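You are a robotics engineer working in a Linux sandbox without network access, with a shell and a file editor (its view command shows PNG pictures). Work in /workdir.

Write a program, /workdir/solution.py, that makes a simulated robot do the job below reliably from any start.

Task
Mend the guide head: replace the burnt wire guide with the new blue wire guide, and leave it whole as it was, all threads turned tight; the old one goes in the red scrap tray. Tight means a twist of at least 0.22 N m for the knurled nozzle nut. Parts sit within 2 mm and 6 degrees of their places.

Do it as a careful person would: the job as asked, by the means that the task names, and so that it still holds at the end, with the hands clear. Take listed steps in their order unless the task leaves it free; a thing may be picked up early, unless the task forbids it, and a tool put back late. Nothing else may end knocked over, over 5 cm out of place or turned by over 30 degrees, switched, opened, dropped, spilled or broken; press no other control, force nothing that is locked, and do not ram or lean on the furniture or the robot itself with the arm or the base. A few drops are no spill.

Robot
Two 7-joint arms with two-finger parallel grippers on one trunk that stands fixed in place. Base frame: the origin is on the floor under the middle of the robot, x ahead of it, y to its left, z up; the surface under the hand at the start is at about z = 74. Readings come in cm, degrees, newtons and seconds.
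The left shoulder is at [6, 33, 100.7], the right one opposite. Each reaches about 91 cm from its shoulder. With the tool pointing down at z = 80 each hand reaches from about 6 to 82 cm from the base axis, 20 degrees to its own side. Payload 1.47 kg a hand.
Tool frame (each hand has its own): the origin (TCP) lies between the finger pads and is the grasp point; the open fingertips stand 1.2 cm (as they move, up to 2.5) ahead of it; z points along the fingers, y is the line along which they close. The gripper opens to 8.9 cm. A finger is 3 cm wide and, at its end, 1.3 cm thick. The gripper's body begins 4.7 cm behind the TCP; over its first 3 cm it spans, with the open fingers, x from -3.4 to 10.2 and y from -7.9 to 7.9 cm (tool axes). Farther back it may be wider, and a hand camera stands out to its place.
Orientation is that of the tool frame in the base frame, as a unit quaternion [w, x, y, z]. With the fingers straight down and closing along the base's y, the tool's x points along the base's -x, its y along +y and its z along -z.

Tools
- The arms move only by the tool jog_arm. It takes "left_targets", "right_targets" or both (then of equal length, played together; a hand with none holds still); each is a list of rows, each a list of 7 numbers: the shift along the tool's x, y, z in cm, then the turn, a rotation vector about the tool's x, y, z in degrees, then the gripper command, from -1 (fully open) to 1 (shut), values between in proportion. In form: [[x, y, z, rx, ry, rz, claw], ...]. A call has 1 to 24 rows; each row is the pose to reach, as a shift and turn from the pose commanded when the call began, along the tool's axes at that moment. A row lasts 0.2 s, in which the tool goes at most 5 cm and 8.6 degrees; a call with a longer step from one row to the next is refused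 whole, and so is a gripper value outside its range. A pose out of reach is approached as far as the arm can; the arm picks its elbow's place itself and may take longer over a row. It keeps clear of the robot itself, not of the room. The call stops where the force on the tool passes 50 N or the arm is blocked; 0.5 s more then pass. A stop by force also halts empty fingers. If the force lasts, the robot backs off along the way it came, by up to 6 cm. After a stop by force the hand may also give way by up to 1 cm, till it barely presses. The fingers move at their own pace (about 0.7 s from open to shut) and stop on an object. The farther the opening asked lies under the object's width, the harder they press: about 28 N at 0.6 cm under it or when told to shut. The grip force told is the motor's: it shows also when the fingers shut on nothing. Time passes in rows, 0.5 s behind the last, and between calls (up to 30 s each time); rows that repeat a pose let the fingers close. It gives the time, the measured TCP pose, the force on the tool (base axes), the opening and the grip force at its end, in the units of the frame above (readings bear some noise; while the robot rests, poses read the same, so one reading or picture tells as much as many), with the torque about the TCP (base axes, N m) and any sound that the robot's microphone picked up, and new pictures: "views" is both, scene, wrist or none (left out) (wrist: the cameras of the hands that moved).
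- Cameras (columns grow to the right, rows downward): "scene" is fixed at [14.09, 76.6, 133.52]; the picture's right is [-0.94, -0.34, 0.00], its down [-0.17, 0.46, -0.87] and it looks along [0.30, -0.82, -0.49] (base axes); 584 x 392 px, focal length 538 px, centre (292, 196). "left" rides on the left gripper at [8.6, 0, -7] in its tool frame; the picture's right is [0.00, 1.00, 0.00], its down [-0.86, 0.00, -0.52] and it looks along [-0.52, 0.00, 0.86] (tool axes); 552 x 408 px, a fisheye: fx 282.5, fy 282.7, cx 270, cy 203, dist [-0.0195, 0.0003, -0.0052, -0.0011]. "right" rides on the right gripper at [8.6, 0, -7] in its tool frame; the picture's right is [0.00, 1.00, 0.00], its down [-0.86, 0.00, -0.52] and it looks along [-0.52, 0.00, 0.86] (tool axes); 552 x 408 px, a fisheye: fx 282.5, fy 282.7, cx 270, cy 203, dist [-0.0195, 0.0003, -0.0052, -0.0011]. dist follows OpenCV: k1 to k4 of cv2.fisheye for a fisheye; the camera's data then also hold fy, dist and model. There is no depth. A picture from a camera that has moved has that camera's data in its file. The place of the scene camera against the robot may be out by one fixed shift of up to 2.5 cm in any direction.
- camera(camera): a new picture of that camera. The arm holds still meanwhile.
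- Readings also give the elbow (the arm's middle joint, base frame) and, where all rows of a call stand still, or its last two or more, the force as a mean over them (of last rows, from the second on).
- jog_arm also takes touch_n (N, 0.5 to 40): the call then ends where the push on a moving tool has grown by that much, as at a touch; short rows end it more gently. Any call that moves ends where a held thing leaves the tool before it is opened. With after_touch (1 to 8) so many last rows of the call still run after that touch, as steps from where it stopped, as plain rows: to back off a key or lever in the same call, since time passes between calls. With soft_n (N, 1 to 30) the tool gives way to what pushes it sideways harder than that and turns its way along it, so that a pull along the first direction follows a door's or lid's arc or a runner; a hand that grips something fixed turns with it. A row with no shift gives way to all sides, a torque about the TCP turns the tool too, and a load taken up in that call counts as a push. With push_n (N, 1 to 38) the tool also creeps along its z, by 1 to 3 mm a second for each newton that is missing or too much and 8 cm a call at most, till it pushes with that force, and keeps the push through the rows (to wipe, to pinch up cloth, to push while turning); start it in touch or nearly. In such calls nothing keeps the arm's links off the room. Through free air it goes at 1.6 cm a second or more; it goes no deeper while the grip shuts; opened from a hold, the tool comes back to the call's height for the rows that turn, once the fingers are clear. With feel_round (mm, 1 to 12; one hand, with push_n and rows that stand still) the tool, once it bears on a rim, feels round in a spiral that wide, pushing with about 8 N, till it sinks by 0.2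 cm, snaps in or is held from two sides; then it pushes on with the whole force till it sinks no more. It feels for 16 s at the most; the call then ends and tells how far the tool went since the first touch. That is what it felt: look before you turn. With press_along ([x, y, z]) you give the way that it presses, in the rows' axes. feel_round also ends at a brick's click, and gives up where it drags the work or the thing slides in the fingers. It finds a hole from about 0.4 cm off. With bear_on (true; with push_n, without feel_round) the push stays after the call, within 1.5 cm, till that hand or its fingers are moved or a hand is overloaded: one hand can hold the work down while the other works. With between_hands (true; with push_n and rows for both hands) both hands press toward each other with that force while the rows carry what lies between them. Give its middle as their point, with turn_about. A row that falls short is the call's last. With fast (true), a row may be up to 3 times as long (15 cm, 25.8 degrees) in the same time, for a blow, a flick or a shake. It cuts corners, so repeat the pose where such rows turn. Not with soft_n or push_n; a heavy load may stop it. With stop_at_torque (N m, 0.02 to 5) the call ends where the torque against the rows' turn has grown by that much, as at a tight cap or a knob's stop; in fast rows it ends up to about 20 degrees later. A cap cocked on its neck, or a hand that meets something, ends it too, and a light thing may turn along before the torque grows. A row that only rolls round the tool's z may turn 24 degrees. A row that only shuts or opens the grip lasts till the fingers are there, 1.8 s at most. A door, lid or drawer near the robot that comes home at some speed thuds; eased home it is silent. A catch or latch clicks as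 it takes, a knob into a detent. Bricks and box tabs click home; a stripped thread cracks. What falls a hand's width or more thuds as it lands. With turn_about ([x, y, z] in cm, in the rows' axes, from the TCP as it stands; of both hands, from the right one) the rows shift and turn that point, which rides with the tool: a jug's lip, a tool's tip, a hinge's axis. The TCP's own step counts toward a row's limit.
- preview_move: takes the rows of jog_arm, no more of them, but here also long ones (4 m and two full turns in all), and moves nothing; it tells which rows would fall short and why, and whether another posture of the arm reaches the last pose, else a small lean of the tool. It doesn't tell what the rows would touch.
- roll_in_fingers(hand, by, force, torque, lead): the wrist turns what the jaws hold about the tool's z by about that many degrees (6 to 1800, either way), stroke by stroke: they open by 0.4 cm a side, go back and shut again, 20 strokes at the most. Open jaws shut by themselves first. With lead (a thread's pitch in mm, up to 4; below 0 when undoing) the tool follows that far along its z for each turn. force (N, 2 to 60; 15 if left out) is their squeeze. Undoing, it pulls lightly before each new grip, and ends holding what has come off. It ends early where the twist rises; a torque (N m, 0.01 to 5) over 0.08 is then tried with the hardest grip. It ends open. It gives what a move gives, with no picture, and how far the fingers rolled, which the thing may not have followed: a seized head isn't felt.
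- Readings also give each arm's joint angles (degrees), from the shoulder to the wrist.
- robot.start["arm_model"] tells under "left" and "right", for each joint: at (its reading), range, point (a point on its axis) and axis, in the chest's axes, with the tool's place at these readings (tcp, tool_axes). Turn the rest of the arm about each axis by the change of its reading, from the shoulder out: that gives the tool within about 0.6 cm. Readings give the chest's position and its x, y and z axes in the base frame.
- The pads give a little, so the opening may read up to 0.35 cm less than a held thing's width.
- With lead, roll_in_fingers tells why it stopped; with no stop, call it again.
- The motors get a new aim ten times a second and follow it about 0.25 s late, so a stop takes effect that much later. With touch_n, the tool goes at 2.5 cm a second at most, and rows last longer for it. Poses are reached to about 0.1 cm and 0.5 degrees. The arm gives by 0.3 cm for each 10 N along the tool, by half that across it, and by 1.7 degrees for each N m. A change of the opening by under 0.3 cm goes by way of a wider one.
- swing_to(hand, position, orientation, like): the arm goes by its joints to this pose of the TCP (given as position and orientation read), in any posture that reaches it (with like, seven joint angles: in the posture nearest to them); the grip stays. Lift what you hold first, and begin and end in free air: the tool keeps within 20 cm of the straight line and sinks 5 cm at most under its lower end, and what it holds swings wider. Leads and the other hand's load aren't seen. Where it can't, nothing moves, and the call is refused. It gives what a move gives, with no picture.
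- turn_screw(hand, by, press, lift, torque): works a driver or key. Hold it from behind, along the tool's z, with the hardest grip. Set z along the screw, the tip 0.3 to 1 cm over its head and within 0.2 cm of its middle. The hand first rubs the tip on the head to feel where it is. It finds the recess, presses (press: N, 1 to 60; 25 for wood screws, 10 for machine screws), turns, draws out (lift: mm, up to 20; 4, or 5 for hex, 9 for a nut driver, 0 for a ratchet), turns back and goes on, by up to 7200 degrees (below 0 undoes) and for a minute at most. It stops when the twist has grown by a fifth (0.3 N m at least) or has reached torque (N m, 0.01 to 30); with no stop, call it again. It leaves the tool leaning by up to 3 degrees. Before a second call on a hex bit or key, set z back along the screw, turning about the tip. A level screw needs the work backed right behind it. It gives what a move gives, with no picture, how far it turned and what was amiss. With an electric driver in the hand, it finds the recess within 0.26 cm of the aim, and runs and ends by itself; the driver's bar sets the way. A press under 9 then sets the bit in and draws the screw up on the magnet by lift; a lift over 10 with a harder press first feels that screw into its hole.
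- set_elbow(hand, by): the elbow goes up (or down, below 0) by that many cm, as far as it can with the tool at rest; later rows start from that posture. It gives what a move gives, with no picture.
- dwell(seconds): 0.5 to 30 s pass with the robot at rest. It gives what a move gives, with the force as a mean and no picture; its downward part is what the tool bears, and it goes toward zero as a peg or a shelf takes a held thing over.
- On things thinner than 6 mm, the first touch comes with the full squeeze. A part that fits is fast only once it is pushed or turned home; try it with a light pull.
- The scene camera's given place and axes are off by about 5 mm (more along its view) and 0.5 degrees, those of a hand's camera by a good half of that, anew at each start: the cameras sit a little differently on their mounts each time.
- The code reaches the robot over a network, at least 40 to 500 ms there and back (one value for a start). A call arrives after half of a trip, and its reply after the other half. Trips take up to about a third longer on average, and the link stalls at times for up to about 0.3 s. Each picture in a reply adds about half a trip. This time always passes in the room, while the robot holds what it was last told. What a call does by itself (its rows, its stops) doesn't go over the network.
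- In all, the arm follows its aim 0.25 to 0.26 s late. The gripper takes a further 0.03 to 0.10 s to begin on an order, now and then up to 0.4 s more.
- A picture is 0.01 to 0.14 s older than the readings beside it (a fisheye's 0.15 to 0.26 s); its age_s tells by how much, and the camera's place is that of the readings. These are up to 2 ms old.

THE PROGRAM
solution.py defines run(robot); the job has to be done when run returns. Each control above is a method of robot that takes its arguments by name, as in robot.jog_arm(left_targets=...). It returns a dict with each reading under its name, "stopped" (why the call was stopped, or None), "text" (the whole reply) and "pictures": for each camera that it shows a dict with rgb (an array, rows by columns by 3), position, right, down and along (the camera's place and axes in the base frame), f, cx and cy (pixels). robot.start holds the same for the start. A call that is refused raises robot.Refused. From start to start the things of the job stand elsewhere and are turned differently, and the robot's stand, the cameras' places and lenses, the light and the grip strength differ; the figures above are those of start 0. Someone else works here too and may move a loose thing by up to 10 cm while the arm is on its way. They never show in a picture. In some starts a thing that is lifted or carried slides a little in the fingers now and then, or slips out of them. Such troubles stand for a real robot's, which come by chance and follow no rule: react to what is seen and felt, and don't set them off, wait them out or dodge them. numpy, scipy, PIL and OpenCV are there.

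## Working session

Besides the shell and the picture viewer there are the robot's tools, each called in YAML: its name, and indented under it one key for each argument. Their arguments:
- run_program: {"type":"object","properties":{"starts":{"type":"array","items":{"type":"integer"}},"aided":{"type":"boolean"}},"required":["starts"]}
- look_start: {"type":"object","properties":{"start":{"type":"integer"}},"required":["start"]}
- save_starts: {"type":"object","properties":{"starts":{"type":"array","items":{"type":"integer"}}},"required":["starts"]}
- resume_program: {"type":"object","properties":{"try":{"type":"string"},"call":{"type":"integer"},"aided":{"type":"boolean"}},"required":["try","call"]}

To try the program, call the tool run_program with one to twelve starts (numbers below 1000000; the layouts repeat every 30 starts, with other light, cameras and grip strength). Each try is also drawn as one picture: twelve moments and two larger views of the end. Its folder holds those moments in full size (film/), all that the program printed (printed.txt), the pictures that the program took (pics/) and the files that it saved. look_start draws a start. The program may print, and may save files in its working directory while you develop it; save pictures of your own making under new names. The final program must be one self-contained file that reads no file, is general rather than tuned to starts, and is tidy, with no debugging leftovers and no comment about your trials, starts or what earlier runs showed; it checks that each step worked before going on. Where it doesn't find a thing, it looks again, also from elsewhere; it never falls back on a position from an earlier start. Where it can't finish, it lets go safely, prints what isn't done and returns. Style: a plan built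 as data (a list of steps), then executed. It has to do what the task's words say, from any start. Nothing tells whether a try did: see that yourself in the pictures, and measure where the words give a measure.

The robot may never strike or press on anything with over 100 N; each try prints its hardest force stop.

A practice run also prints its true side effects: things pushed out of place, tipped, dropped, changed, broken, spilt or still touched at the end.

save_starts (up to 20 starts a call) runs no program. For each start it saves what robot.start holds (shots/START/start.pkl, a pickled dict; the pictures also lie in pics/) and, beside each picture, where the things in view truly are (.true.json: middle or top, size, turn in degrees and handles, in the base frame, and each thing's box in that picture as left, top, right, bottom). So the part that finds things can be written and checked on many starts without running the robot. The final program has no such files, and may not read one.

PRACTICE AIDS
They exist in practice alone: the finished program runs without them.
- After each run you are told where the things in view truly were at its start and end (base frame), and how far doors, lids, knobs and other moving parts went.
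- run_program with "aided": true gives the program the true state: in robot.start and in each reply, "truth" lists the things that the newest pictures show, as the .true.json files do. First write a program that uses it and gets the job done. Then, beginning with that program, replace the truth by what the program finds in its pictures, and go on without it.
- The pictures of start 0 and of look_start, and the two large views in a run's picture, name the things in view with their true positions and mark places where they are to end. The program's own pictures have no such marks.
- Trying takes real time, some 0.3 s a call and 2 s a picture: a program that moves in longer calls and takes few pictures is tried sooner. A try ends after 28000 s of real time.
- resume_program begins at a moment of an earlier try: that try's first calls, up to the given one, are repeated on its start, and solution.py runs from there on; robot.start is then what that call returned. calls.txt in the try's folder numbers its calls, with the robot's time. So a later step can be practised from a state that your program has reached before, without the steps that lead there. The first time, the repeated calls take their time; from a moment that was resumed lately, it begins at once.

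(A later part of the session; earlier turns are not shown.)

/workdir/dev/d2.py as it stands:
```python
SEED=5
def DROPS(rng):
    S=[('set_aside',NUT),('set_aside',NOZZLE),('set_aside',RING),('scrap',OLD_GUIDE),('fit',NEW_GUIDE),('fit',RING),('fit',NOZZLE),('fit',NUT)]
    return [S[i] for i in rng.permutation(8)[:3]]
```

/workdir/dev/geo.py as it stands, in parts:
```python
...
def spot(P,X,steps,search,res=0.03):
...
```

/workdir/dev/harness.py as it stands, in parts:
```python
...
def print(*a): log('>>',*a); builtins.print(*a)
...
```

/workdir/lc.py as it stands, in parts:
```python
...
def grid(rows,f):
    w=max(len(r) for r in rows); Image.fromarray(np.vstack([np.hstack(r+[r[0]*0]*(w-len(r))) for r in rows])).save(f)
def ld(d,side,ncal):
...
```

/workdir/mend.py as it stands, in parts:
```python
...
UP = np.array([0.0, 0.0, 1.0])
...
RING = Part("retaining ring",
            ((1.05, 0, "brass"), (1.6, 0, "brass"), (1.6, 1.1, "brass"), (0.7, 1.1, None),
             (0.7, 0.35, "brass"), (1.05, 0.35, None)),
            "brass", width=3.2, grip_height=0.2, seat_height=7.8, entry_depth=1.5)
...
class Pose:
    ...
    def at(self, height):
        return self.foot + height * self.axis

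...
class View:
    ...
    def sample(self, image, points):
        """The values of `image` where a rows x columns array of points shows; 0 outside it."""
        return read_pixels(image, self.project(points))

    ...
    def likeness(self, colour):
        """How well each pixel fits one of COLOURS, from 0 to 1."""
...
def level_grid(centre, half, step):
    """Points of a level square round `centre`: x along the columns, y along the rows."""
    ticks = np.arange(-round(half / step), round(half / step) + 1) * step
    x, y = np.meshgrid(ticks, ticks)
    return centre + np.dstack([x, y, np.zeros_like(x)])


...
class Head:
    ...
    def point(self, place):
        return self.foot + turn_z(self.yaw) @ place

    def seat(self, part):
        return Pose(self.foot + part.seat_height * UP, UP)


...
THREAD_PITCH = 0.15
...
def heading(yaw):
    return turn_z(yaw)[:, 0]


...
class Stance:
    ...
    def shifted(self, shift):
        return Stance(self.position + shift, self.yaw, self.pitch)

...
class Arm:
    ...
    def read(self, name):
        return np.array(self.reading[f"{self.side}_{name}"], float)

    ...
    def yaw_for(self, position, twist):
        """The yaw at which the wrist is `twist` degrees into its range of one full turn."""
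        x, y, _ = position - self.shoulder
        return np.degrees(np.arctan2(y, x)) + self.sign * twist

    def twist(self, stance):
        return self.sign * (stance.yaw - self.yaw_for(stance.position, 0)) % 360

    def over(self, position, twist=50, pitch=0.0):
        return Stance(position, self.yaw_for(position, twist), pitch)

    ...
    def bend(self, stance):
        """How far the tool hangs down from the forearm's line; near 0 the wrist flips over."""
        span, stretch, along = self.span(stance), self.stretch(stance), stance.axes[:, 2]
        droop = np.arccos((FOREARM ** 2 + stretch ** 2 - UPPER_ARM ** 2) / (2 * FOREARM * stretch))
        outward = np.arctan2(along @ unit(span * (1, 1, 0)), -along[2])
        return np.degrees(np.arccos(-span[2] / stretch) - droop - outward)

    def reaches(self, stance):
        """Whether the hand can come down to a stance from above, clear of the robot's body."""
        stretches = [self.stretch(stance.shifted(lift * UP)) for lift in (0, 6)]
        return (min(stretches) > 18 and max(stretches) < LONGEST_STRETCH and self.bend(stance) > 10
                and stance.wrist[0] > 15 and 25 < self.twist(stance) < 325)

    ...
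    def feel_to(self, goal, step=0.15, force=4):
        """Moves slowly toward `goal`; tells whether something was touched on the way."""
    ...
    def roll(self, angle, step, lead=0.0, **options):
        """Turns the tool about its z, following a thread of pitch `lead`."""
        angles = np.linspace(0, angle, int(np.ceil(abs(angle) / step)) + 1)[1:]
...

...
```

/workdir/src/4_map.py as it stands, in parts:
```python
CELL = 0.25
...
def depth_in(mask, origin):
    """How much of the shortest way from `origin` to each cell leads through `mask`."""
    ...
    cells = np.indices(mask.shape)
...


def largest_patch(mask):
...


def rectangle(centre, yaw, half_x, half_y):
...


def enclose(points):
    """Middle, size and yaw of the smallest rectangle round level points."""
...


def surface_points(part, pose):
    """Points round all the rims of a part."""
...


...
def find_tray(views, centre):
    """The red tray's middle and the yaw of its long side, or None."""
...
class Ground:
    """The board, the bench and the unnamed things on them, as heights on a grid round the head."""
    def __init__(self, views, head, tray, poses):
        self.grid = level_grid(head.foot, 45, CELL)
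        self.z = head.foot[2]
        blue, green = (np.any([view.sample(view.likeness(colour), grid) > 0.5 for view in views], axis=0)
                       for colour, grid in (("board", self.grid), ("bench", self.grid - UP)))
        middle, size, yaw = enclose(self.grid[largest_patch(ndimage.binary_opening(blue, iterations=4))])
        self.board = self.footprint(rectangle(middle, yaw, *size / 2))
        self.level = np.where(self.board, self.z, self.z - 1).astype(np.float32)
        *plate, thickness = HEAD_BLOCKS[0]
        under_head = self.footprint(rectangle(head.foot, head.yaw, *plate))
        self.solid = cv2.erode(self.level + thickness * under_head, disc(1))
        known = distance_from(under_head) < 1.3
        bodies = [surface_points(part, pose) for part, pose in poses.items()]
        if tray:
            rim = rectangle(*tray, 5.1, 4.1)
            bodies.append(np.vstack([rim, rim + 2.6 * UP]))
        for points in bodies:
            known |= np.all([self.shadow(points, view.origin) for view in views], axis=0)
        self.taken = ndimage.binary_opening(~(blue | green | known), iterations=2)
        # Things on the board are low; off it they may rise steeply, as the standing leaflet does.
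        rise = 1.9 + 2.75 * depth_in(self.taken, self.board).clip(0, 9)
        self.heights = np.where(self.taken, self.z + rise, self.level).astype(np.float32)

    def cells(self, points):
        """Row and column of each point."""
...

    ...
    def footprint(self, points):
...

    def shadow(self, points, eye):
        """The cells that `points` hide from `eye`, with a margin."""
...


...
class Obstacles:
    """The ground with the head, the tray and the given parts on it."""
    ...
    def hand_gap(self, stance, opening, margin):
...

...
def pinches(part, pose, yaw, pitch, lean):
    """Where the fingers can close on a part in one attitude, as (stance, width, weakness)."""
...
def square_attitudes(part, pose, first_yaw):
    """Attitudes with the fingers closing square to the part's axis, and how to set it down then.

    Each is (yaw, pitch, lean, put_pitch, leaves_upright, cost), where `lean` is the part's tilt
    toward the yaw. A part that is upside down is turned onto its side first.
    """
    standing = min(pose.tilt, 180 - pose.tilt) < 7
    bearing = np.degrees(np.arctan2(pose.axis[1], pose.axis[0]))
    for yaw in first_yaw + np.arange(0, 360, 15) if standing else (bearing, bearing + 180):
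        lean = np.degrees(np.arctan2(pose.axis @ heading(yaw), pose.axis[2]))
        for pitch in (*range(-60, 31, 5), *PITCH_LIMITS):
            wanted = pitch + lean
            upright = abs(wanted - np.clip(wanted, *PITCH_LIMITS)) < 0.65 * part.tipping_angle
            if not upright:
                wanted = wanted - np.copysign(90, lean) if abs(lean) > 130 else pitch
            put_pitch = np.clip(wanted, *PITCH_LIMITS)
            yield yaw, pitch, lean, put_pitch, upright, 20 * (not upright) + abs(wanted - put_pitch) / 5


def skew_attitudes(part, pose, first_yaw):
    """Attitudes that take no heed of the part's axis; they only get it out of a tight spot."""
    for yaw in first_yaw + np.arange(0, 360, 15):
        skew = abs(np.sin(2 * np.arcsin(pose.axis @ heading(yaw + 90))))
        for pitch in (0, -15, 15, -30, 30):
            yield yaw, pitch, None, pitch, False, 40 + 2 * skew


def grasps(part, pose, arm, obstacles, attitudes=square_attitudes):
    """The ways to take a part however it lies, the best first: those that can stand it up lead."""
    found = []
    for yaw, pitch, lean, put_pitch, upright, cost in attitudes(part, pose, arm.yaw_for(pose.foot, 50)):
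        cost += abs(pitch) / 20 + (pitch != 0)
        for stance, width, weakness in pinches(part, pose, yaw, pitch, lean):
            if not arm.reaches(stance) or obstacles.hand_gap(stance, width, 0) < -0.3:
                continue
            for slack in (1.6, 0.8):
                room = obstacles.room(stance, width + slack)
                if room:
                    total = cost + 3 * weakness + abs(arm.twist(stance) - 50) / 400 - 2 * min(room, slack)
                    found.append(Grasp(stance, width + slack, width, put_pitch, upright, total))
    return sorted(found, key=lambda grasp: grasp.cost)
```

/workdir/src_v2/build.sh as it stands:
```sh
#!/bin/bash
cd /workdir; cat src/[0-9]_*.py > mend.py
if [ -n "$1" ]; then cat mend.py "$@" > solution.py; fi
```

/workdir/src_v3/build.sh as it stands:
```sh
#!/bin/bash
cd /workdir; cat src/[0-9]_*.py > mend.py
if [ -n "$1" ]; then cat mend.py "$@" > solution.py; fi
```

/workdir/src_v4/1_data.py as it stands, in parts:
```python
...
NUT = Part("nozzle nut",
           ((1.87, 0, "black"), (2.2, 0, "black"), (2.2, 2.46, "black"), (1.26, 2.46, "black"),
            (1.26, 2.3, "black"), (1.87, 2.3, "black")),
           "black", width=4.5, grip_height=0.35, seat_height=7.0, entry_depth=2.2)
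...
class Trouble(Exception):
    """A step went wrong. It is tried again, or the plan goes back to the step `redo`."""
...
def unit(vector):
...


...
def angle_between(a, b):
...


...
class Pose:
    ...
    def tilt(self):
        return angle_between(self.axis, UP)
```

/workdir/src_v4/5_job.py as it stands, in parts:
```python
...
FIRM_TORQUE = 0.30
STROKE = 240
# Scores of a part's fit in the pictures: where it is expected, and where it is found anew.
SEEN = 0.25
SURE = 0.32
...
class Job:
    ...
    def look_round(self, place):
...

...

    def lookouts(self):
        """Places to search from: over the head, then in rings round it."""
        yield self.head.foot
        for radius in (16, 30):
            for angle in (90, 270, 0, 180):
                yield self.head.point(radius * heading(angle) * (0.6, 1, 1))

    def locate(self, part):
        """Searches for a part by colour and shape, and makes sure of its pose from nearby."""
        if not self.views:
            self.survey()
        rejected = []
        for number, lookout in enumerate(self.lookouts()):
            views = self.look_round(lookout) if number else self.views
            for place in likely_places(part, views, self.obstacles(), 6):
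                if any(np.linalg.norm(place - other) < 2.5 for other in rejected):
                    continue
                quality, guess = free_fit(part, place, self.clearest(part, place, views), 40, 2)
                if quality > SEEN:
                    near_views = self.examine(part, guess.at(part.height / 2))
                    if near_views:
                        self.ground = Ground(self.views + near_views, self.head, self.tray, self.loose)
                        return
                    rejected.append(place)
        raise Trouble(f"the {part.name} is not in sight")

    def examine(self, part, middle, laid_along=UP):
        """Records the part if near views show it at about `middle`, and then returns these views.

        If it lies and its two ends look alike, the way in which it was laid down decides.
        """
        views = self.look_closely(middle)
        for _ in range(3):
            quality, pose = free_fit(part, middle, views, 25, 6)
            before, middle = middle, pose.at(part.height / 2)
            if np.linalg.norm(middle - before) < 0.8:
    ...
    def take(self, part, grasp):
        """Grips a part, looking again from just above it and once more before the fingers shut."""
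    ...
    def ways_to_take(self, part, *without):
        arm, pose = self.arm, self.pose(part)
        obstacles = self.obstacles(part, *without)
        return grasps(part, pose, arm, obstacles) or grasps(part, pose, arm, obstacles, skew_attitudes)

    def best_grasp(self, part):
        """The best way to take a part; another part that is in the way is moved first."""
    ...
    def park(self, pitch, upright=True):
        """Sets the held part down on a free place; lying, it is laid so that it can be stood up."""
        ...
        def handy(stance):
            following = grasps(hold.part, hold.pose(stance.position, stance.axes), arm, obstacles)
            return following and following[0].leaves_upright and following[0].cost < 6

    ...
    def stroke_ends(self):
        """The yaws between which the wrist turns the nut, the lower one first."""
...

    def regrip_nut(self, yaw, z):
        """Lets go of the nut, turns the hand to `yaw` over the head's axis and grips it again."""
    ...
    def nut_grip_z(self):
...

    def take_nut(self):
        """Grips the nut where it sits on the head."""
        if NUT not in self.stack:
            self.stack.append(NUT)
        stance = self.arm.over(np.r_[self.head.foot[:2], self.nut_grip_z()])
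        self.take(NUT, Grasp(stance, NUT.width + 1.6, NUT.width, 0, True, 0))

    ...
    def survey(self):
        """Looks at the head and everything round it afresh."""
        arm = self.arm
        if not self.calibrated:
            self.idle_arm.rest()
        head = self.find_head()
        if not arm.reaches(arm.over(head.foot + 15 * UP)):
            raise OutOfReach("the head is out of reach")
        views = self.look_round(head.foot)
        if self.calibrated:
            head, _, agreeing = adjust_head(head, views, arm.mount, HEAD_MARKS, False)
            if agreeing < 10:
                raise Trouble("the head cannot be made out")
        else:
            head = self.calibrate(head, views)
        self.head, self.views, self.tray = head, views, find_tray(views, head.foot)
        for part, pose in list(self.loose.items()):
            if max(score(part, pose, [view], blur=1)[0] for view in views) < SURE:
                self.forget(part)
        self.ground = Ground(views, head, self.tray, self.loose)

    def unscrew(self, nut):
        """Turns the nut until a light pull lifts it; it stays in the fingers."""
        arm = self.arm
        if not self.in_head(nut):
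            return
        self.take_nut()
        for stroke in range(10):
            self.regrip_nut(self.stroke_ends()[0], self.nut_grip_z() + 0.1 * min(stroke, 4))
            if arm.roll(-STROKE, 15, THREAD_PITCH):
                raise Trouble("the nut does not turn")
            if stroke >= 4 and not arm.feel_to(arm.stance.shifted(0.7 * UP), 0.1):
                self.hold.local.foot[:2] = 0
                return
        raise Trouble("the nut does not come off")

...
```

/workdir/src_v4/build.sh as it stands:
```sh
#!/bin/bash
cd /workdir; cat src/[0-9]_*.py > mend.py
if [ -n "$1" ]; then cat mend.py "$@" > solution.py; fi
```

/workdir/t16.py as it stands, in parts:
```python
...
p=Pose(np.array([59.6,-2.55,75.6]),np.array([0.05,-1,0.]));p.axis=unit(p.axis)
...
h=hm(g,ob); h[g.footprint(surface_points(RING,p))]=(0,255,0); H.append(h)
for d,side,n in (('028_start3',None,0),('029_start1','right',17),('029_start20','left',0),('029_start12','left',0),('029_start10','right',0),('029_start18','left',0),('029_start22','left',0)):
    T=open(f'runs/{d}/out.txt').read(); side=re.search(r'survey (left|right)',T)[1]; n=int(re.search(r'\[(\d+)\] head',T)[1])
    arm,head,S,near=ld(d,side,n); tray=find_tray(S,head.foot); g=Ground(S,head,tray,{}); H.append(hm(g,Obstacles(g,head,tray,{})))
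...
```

View /tmp/o.png

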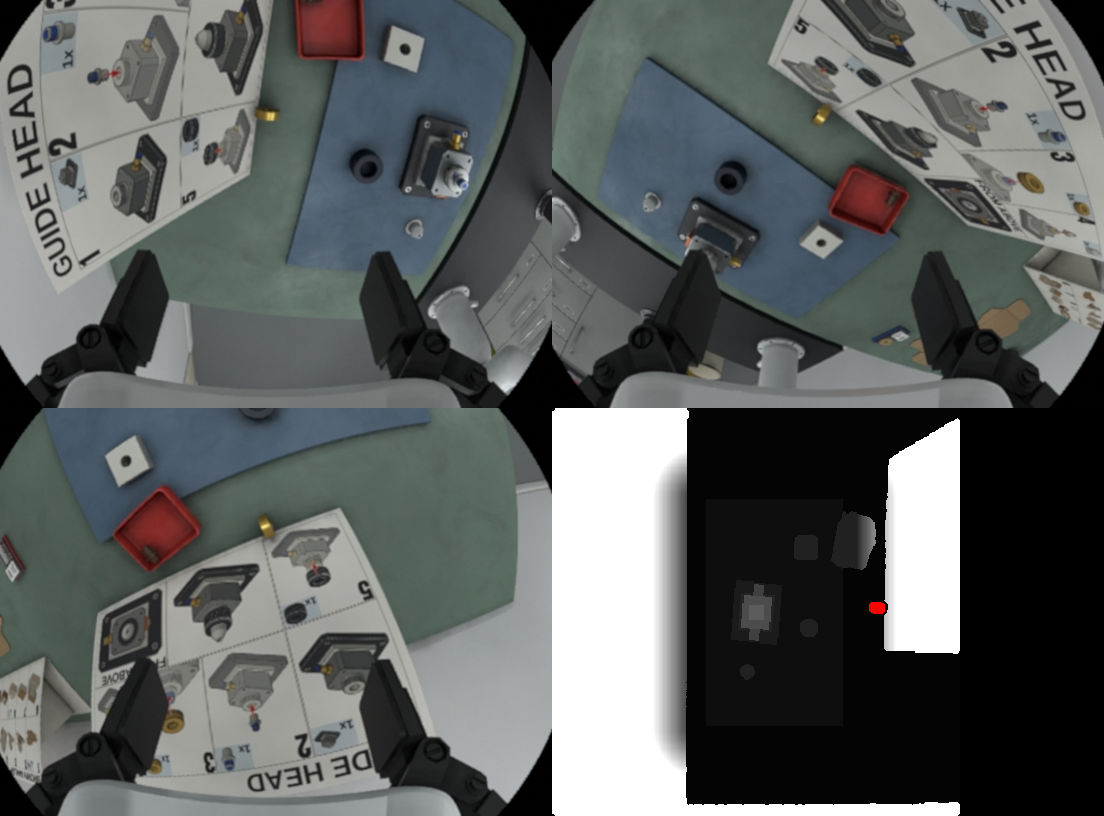

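```bash
cd /workdir; python3 - <<'E'
def sub(f,a,b):
    s=open(f).read(); assert s.count(a)==1,(f,a,s.count(a)); open(f,'w').write(s.replace(a,b))
M='src/4_map.py'; J='src/5_job.py'
sub(M,'''        bodies = [surface_points(part, pose) for part, pose in poses.items()]
        if tray:
            rim = rectangle(*tray, 5.1, 4.1)
            bodies.append(np.vstack([rim, rim + 2.6 * UP]))
        for points in bodies:
            known |= np.all([self.shadow(points, view.origin) for view in views], axis=0)
        self.taken = ndimage.binary_opening(~(blue | green | known), iterations=2)
        # Things on the board are low; off it they may rise steeply, as the standing leaflet does.
        rise = 1.9 + 2.75 * depth_in(self.taken, self.board).clip(0, 9)
''','''        behind_tray = np.zeros_like(known)
        if tray:
            rim = rectangle(*tray, 5.6, 4.6)
            known |= self.footprint(rim)
            for view in views:
                behind_tray |= self.shadow(np.vstack([rim, rim + 2.6 * UP]), view.origin)
        for part, pose in poses.items():
            points = surface_points(part, pose)
            known |= np.all([self.shadow(points, view.origin) for view in views], axis=0)
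        self.taken = ndimage.binary_opening(~(blue | green | known), iterations=2)
        # Things on the board are low; off it they may rise steeply, as the standing leaflet does.
        rise = 1.9 + 2.75 * depth_in(self.taken, self.board).clip(0, 9) * ~behind_tray
''')
E
src/build.sh; sed -i "s/('028_start3',None,0),/('026_start200',None,0),/" t16.py; sed -i "s/side=re.search(r'survey (left|right)',T)\[1\]/side=re.findall(r'survey (left|right)',T[:T.find('] head')])[-1]/; s/'026_start200'/'028_start3'/" t16.py
cat >> t16.py <<'E'
arm,head,S,near=ld('029_start28','right',378);tray=find_tray(S,head.foot); g=Ground(S+V,head,tray,{RING:p}); ob=Obstacles(g,head,tray,{})
r,c=g.cells(p.at(0.55)); print(ob.heights[r,c-8:c+16])
for yaw,pitch,lean,*_ in skew_attitudes(RING,p,0):
    if yaw in(0,180):
        for st,w,wk in list(pinches(RING,p,yaw,pitch,lean))[::4]:
            print(yaw,pitch,st.position,round(w,2),arm.reaches(st),round(arm.twist(st)),round(arm.bend(st)),round(ob.hand_gap(st,w,0),2),round(ob.hand_gap(st,w+.8,.25),2))
E
python3 t16.py
```

```text
0.355057954788208
0 []
0 []
[73.96 73.96 73.96 73.96 73.96 73.96 73.96 73.96 73.96 73.96 73.96 73.96 73.96 73.96 73.96 73.96 73.96 73.96 73.96 77.42 78.01 78.63 79.28 79.95]
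0 0 [59.87 -3.1  77.82] 1.26 True 29 60 -3.5 -7.79
0 0 [59.79 -3.1  77.59] 1.26 True 29 60 -3.73 -8.02
0 0 [59.67 -3.1  77.29] 1.26 True 29 60 -3.53 -7.3
0 0 [59.47 -3.1  77.82] 1.26 True 29 60 -3.0 -6.77
0 -15 [60.41 -3.1  77.46] 1.26 True 29 84 -12.68 -16.34
0 -15 [60.26 -3.1  77.26] 1.26 True 29 84 -11.71 -16.17
0 -15 [60.05 -3.1  77.01] 1.26 True 29 83 -11.92 -15.22
0 -15 [59.96 -3.1  77.58] 1.26 True 29 83 -11.35 -14.65
0 15 [59.39 -3.1  77.56] 1.26 True 29 38 -2.36 -3.48
0 15 [59.36 -3.1  77.32] 1.26 True 29 38 -2.61 -3.73
0 15 [59.3  -3.1  76.99] 1.26 True 29 37 -2.4 -2.96
0 15 [58.94 -3.1  77.44] 1.26 True 29 38 0.68 -1.97/workdir/mend.py:573: RuntimeWarning: invalid value encountered in arccos
  droop = np.arccos((FOREARM ** 2 + stretch ** 2 - UPPER_ARM ** 2) / (2 * FOREARM * stretch))
Traceback (most recent call last):
  File "/workdir/t16.py", line 21, in <module>
    print(yaw,pitch,st.position,round(w,2),arm.reaches(st),round(arm.twist(st)),round(arm.bend(st)),round(ob.hand_gap(st,w,0),2),round(ob.hand_gap(st,w+.8,.25),2))
                                                                                ~~~~~^^^^^^^^^^^^^^
ValueError: cannot convert float NaN to integer
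```

View /tmp/o.png

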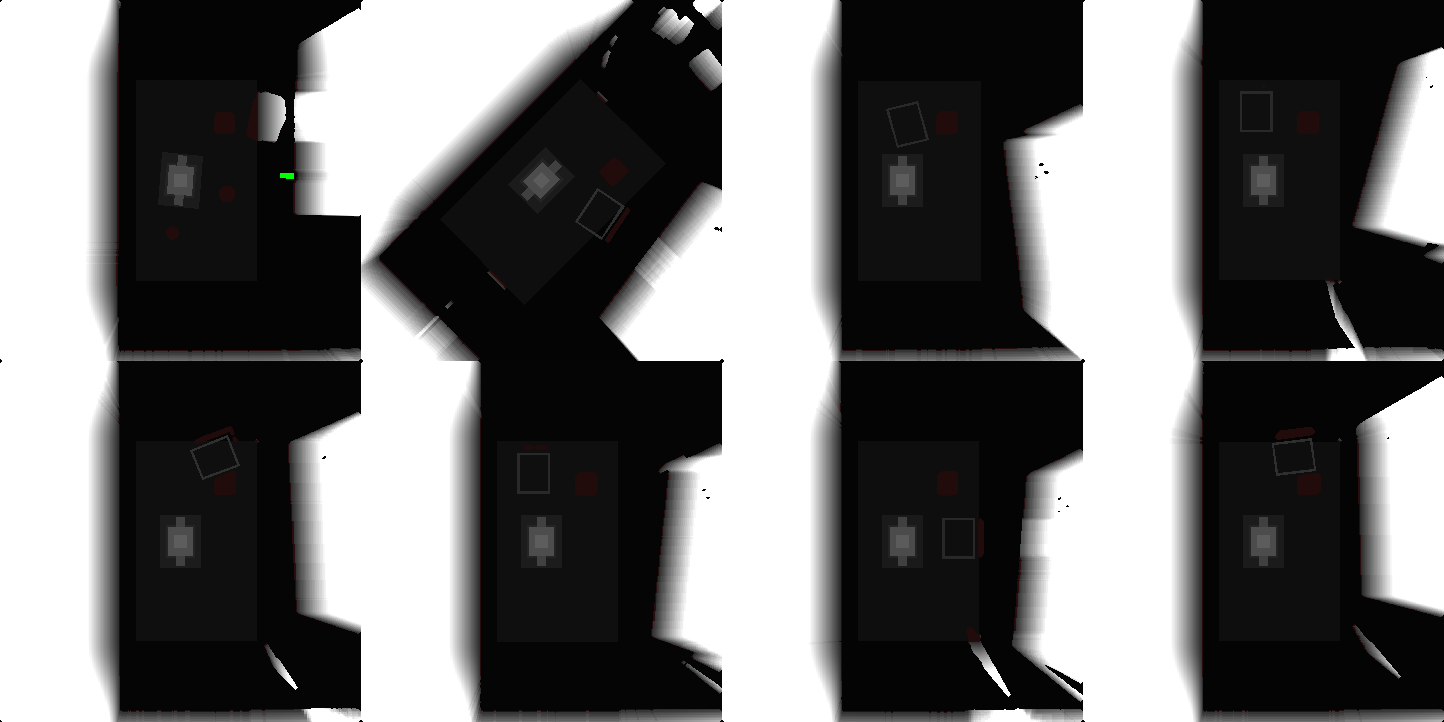

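```bash
cd /workdir; python3 - <<'E'
def sub(f,a,b):
    s=open(f).read(); assert s.count(a)==1,(f,a,s.count(a)); open(f,'w').write(s.replace(a,b))
M='src/4_map.py'; J='src/5_job.py'; D='src/1_data.py'
sub(D,'''        return angle_between(self.axis, UP)
''','''        return angle_between(self.axis, UP)

    @property
    def bearing(self):
        return np.degrees(np.arctan2(self.axis[1], self.axis[0]))
''')
sub(M,'''    bearing = np.degrees(np.arctan2(pose.axis[1], pose.axis[0]))
    for yaw in first_yaw + np.arange(0, 360, 15) if standing else (bearing, bearing + 180):
''','''    for yaw in first_yaw + np.arange(0, 360, 15) if standing else (pose.bearing, pose.bearing + 180):
''')
sub(M,'''def skew_attitudes(part, pose, first_yaw):
    """Attitudes that take no heed of the part's axis; they only get it out of a tight spot."""
    for yaw in first_yaw + np.arange(0, 360, 15):
''','''def skew_attitudes(pose):
    """Attitudes at any angle to the part's axis; they only get it out of a tight spot."""
    for yaw in pose.bearing + np.arange(0, 360, 15):
''')
sub(M,'''def grasps(part, pose, arm, obstacles, attitudes=square_attitudes):
    """The ways to take a part however it lies, the best first: those that can stand it up lead."""
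    found = []
    for yaw, pitch, lean, put_pitch, upright, cost in attitudes(part, pose, arm.yaw_for(pose.foot, 50)):
''','''def grasps(part, pose, arm, obstacles, skew=False):
    """The ways to take a part however it lies, the best first: those that can stand it up lead."""
    found = []
    attitudes = skew_attitudes(pose) if skew else square_attitudes(part, pose, arm.yaw_for(pose.foot, 50))
    for yaw, pitch, lean, put_pitch, upright, cost in attitudes:
''')
sub(J,"grasps(part, pose, arm, obstacles, skew_attitudes)","grasps(part, pose, arm, obstacles, skew=True)")
sub(J,"following[0].cost < 6","following[0].cost < 8")
sub(J,'''                    rejected.append(place)
        raise Trouble(f"the {part.name} is not in sight")
''','''                    rejected.append(place)
        if NUT in self.loose:
            self.uncover()
        raise Trouble(f"the {part.name} is not in sight")

    def uncover(self):
        """Moves the nut to another place, since a smaller part may have fallen into it."""
        pose, grasp = self.pose(NUT), self.best_grasp(NUT)
        self.take(NUT, grasp)
        self.loose[NUT] = pose  # Keeps its old place clear.
        self.park(grasp.put_pitch, grasp.leaves_upright)
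''')
sub(J,'''        """Grips the nut where it sits on the head."""
        if NUT not in self.stack:
            self.stack.append(NUT)
        stance = self.arm.over(np.r_[self.head.foot[:2], self.nut_grip_z()])
''','''        """Grips the nut at whatever height it sits on its thread."""
        lift = self.pose(NUT).foot[2] - self.head.seat(NUT).foot[2]
        stance = self.arm.over(np.r_[self.head.foot[:2], self.nut_grip_z() + lift])
''')
sub(J,'''        self.take_nut()
        for stroke in range(10):
            self.regrip_nut(self.stroke_ends()[0], self.nut_grip_z() + 0.1 * min(stroke, 4))
            if arm.roll(-STROKE, 15, THREAD_PITCH):
                raise Trouble("the nut does not turn")
            if stroke >= 4 and not arm.feel_to(arm.stance.shifted(0.7 * UP), 0.1):
                self.hold.local.foot[:2] = 0
                return
        raise''','''        first_stroke = 0 if nut in self.stack else THREAD_STROKES
        self.take_nut()
        for stroke in range(first_stroke, 2 * THREAD_STROKES):
            if stroke >= THREAD_STROKES and not arm.feel_to(arm.stance.shifted(0.7 * UP), 0.1):
                self.hold.local.foot[:2] = 0
                return
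            self.regrip_nut(self.stroke_ends()[0], self.nut_grip_z() + 0.1 * min(stroke, 4))
            if arm.roll(-STROKE, 15, THREAD_PITCH):
                raise Trouble("the nut does not turn")
        raise''')
sub(J,'''        for stroke in range(10):
            self.regrip_nut(self.stroke_ends()[1]''','''        for stroke in range(2 * THREAD_STROKES):
            self.regrip_nut(self.stroke_ends()[1]''')
sub(J,"STROKE = 240\n","STROKE = 240\nTHREAD_STROKES = 5\n")
E
src/build.sh; python3 - <<'E'
from lc import *
arm,head,S,near=ld('029_start28','right',378); V=near(391)
tray=find_tray(S,head.foot)
for ax in ([0.05,-1,0.],[0.15,-1,0.1],[-0.1,-1,0]):
    ax=unit(np.array(ax)); p=Pose(np.array([59.6,-3.1,75.6])-0.55*ax,ax)
    g=Ground(S+V,head,tray,{RING:p}); ob=Obstacles(g,head,tray,{})
    for sk in (0,1):
        G=grasps(RING,p,arm,ob,sk); print(len(G),G[:1])
centre=head.foot
gr=level_grid(centre,45,CELL); rows=[]
for view in S:
    redness = view.likeness("red") - view.likeness("burnt")
    red = [view.sample(redness, gr + z * UP) > 0.25 for z in (0, 2.4)]
    patch = largest_patch(ndimage.binary_closing(red[0], iterations=2)& ndimage.binary_closing(red[1], iterations=2))
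    print(patch.sum()*CELL**2, enclose(gr[patch]) if patch.any() else None)
    rows.append(np.where((redness>0.25)[...,None],(0,255,0),view.rgb).astype(np.uint8))
grid([rows[:2],rows[2:]],'/tmp/o.png')
E
grep -n tray runs/029_start28/out.txt
```

```text
0 []
0 []
0 []
0 []
0 []
10 [Grasp(stance=Stance(position=array([58.37, -2.98, 77.56]), yaw=np.float64(-5.710593137499643), pitch=15), opening=np.float64(2.7000000000000024), width=np.float64(1.1000000000000023), put_pitch=15, leaves_upright=False, cost=np.float64(nan))]
36.8125 (array([ 53.72, -15.24,  74.96]), array([7.22, 6.73]), 14.03624439239502)
38.9375 (array([ 53.93, -15.71,  74.96]), array([7.35, 8.13]), 12.52880859375)
37.875 (array([ 52.65, -16.97,  74.96]), array([5.38, 9.57]), 18.43494987487793)
2.3125 (array([ 54.67, -11.51,  74.96]), array([0.75, 3.75]), 90.0)
4:    tray [ 53.97 -16.24  74.96] 104.04 [54.1, -16.7, 76.0]
24:    tray [ 53.97 -16.24  74.96] 102.99 [54.1, -16.7, 76.0]
34:    tray [ 53.91 -16.19  74.96] 102.53 [54.1, -16.7, 76.0]
88:    tray None [54.2, -16.7, 76.0]
98:    tray [ 54.19 -16.56  74.99] 104.04 [54.2, -16.7, 76.0]
108:    tray [ 54.11 -16.72  74.92] 101.31 [54.2, -16.7, 76.0]
118:    tray [ 54.17 -16.53  75.05] 104.04 [54.2, -16.7, 76.0]
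128:    tray [ 53.97 -15.83  75.03] 104.04 [54.2, -16.7, 76.0]
138:    tray [ 54.21 -16.56  75.01] 103.57 [54.2, -16.7, 76.0]
148:    tray None [54.2, -16.7, 76.0]
158:    tray [ 54.18 -16.57  75.  ] 104.04 [54.2, -16.7, 76.0]/workdir/mend.py:979: RuntimeWarning: invalid value encountered in arcsin
  skew = abs(np.sin(2 * np.arcsin(pose.axis @ heading(yaw + 90))))
```

View /tmp/o.png

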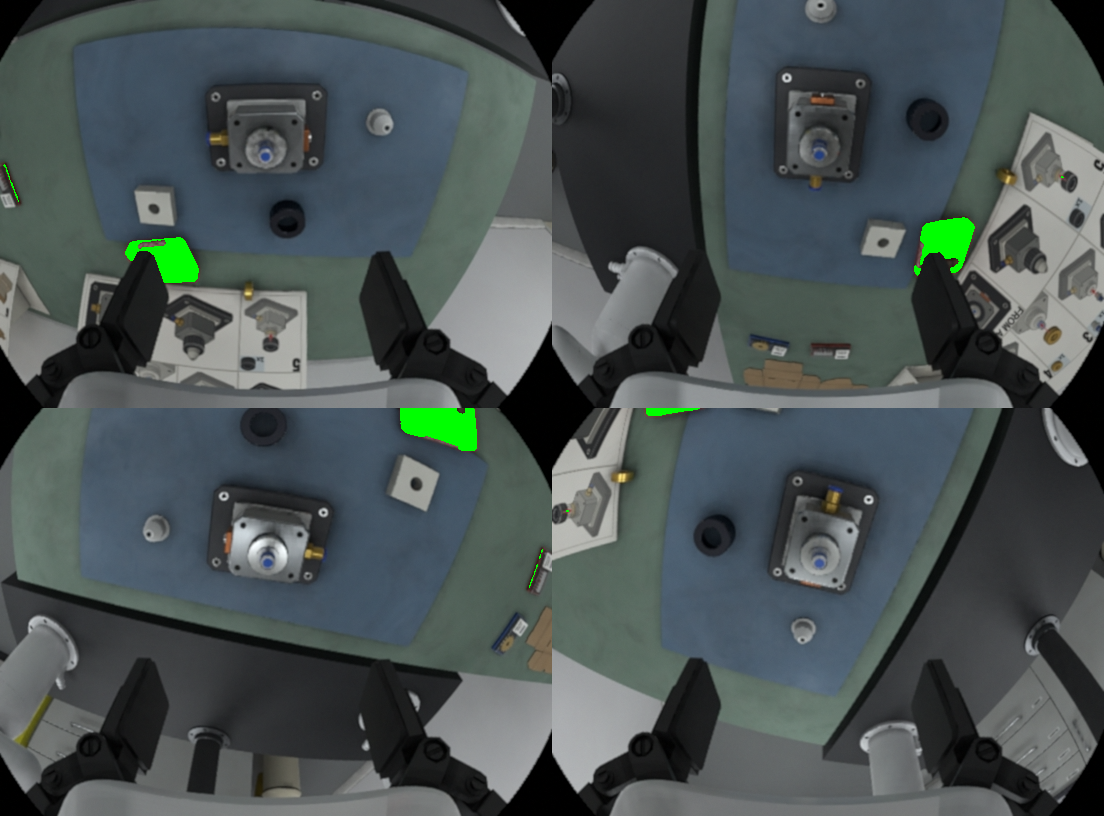

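```bash
cd /workdir; python3 - <<'E'
def sub(f,a,b):
    s=open(f).read(); assert s.count(a)==1,(f,a,s.count(a)); open(f,'w').write(s.replace(a,b))
M='src/4_map.py'; J='src/5_job.py'; D='src/1_data.py'
sub(M,"skew = abs(np.sin(2 * np.arcsin(pose.axis @ heading(yaw + 90))))","skew = abs(np.sin(2 * np.radians(angle_between(pose.axis, heading(yaw + 90)))))")
sub(J,'''    def lookouts(self):
        """Places to search from: over the head, then in rings round it."""
        yield self.head.foot
        for radius in (16, 30):
            for angle in (90, 270, 0, 180):
                yield self.head.point(radius * heading(angle) * (0.6, 1, 1))
''','''    def search_views(self):
        """Sets of views to search in: those of the survey, then new ones from rings round the head."""
        yield self.views
        for radius, angle in product((16, 30), (90, 270, 0, 180)):
            yield self.look_round(self.head.point(radius * heading(angle) * (0.6, 1, 1)))
''')
sub(J,'''        for number, lookout in enumerate(self.lookouts()):
            views = self.look_round(lookout) if number else self.views
            for place''','''        for views in self.search_views():
            for place''')
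sub(J,'''        self.head, self.views, self.tray = head, views, find_tray(views, head.foot)
''','''        self.head, self.views = head, views
        self.tray = next(filter(None, (find_tray(some, head.foot) for some in self.search_views())), None)
''')
E
src/build.sh; python3 - <<'E'
from lc import *
for side,nc,n in (('right',378,391),('left',409,423)):
  arm,head,S,near=ld('029_start28',side,nc); V=near(n)
  tray=find_tray(V,head.foot)
  for ax in ([0.05,-1,0.],[0.15,-1,0.1],[-0.1,-1,0]):
    ax=unit(np.array(ax)); p=Pose(np.array([59.6,-3.1,75.6])-0.55*ax,ax)
    g=Ground(S+V,head,tray,{RING:p}); ob=Obstacles(g,head,tray,{})
    G=grasps(RING,p,arm,ob,1); print(side,len(G),G[:1])
E
```

```text
right 12 [Grasp(stance=Stance(position=array([57.98, -3.18, 77.22]), yaw=np.float64(2.862405226111747), pitch=15), opening=np.float64(2.7000000000000006), width=np.float64(1.1000000000000005), put_pitch=15, leaves_upright=False, cost=np.float64(41.1575490884495))]
right 0 []
right 12 [Grasp(stance=Stance(position=array([58.5 , -2.99, 77.05]), yaw=np.float64(-5.710593137499643), pitch=15), opening=np.float64(2.7000000000000024), width=np.float64(1.1000000000000023), put_pitch=15, leaves_upright=False, cost=np.float64(41.286343471016394))]
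left 12 [Grasp(stance=Stance(position=array([58.5 , -3.16, 77.05]), yaw=np.float64(2.862405226111747), pitch=15), opening=np.float64(2.7000000000000006), width=np.float64(1.1000000000000005), put_pitch=15, leaves_upright=False, cost=np.float64(41.28145641473209))]
left 0 []
left 12 [Grasp(stance=Stance(position=array([58.5 , -2.99, 77.05]), yaw=np.float64(-5.710593137499643), pitch=15), opening=np.float64(2.7000000000000024), width=np.float64(1.1000000000000023), put_pitch=15, leaves_upright=False, cost=np.float64(41.303199711768585))]
```

```bash
cd /workdir; src/build.sh dev/harness.py dev/drops.py dev/d2.py; python3 -c "import solution" ; rm -f out.txt; awk 'length>108' mend.py
```

```text
(no output)
```

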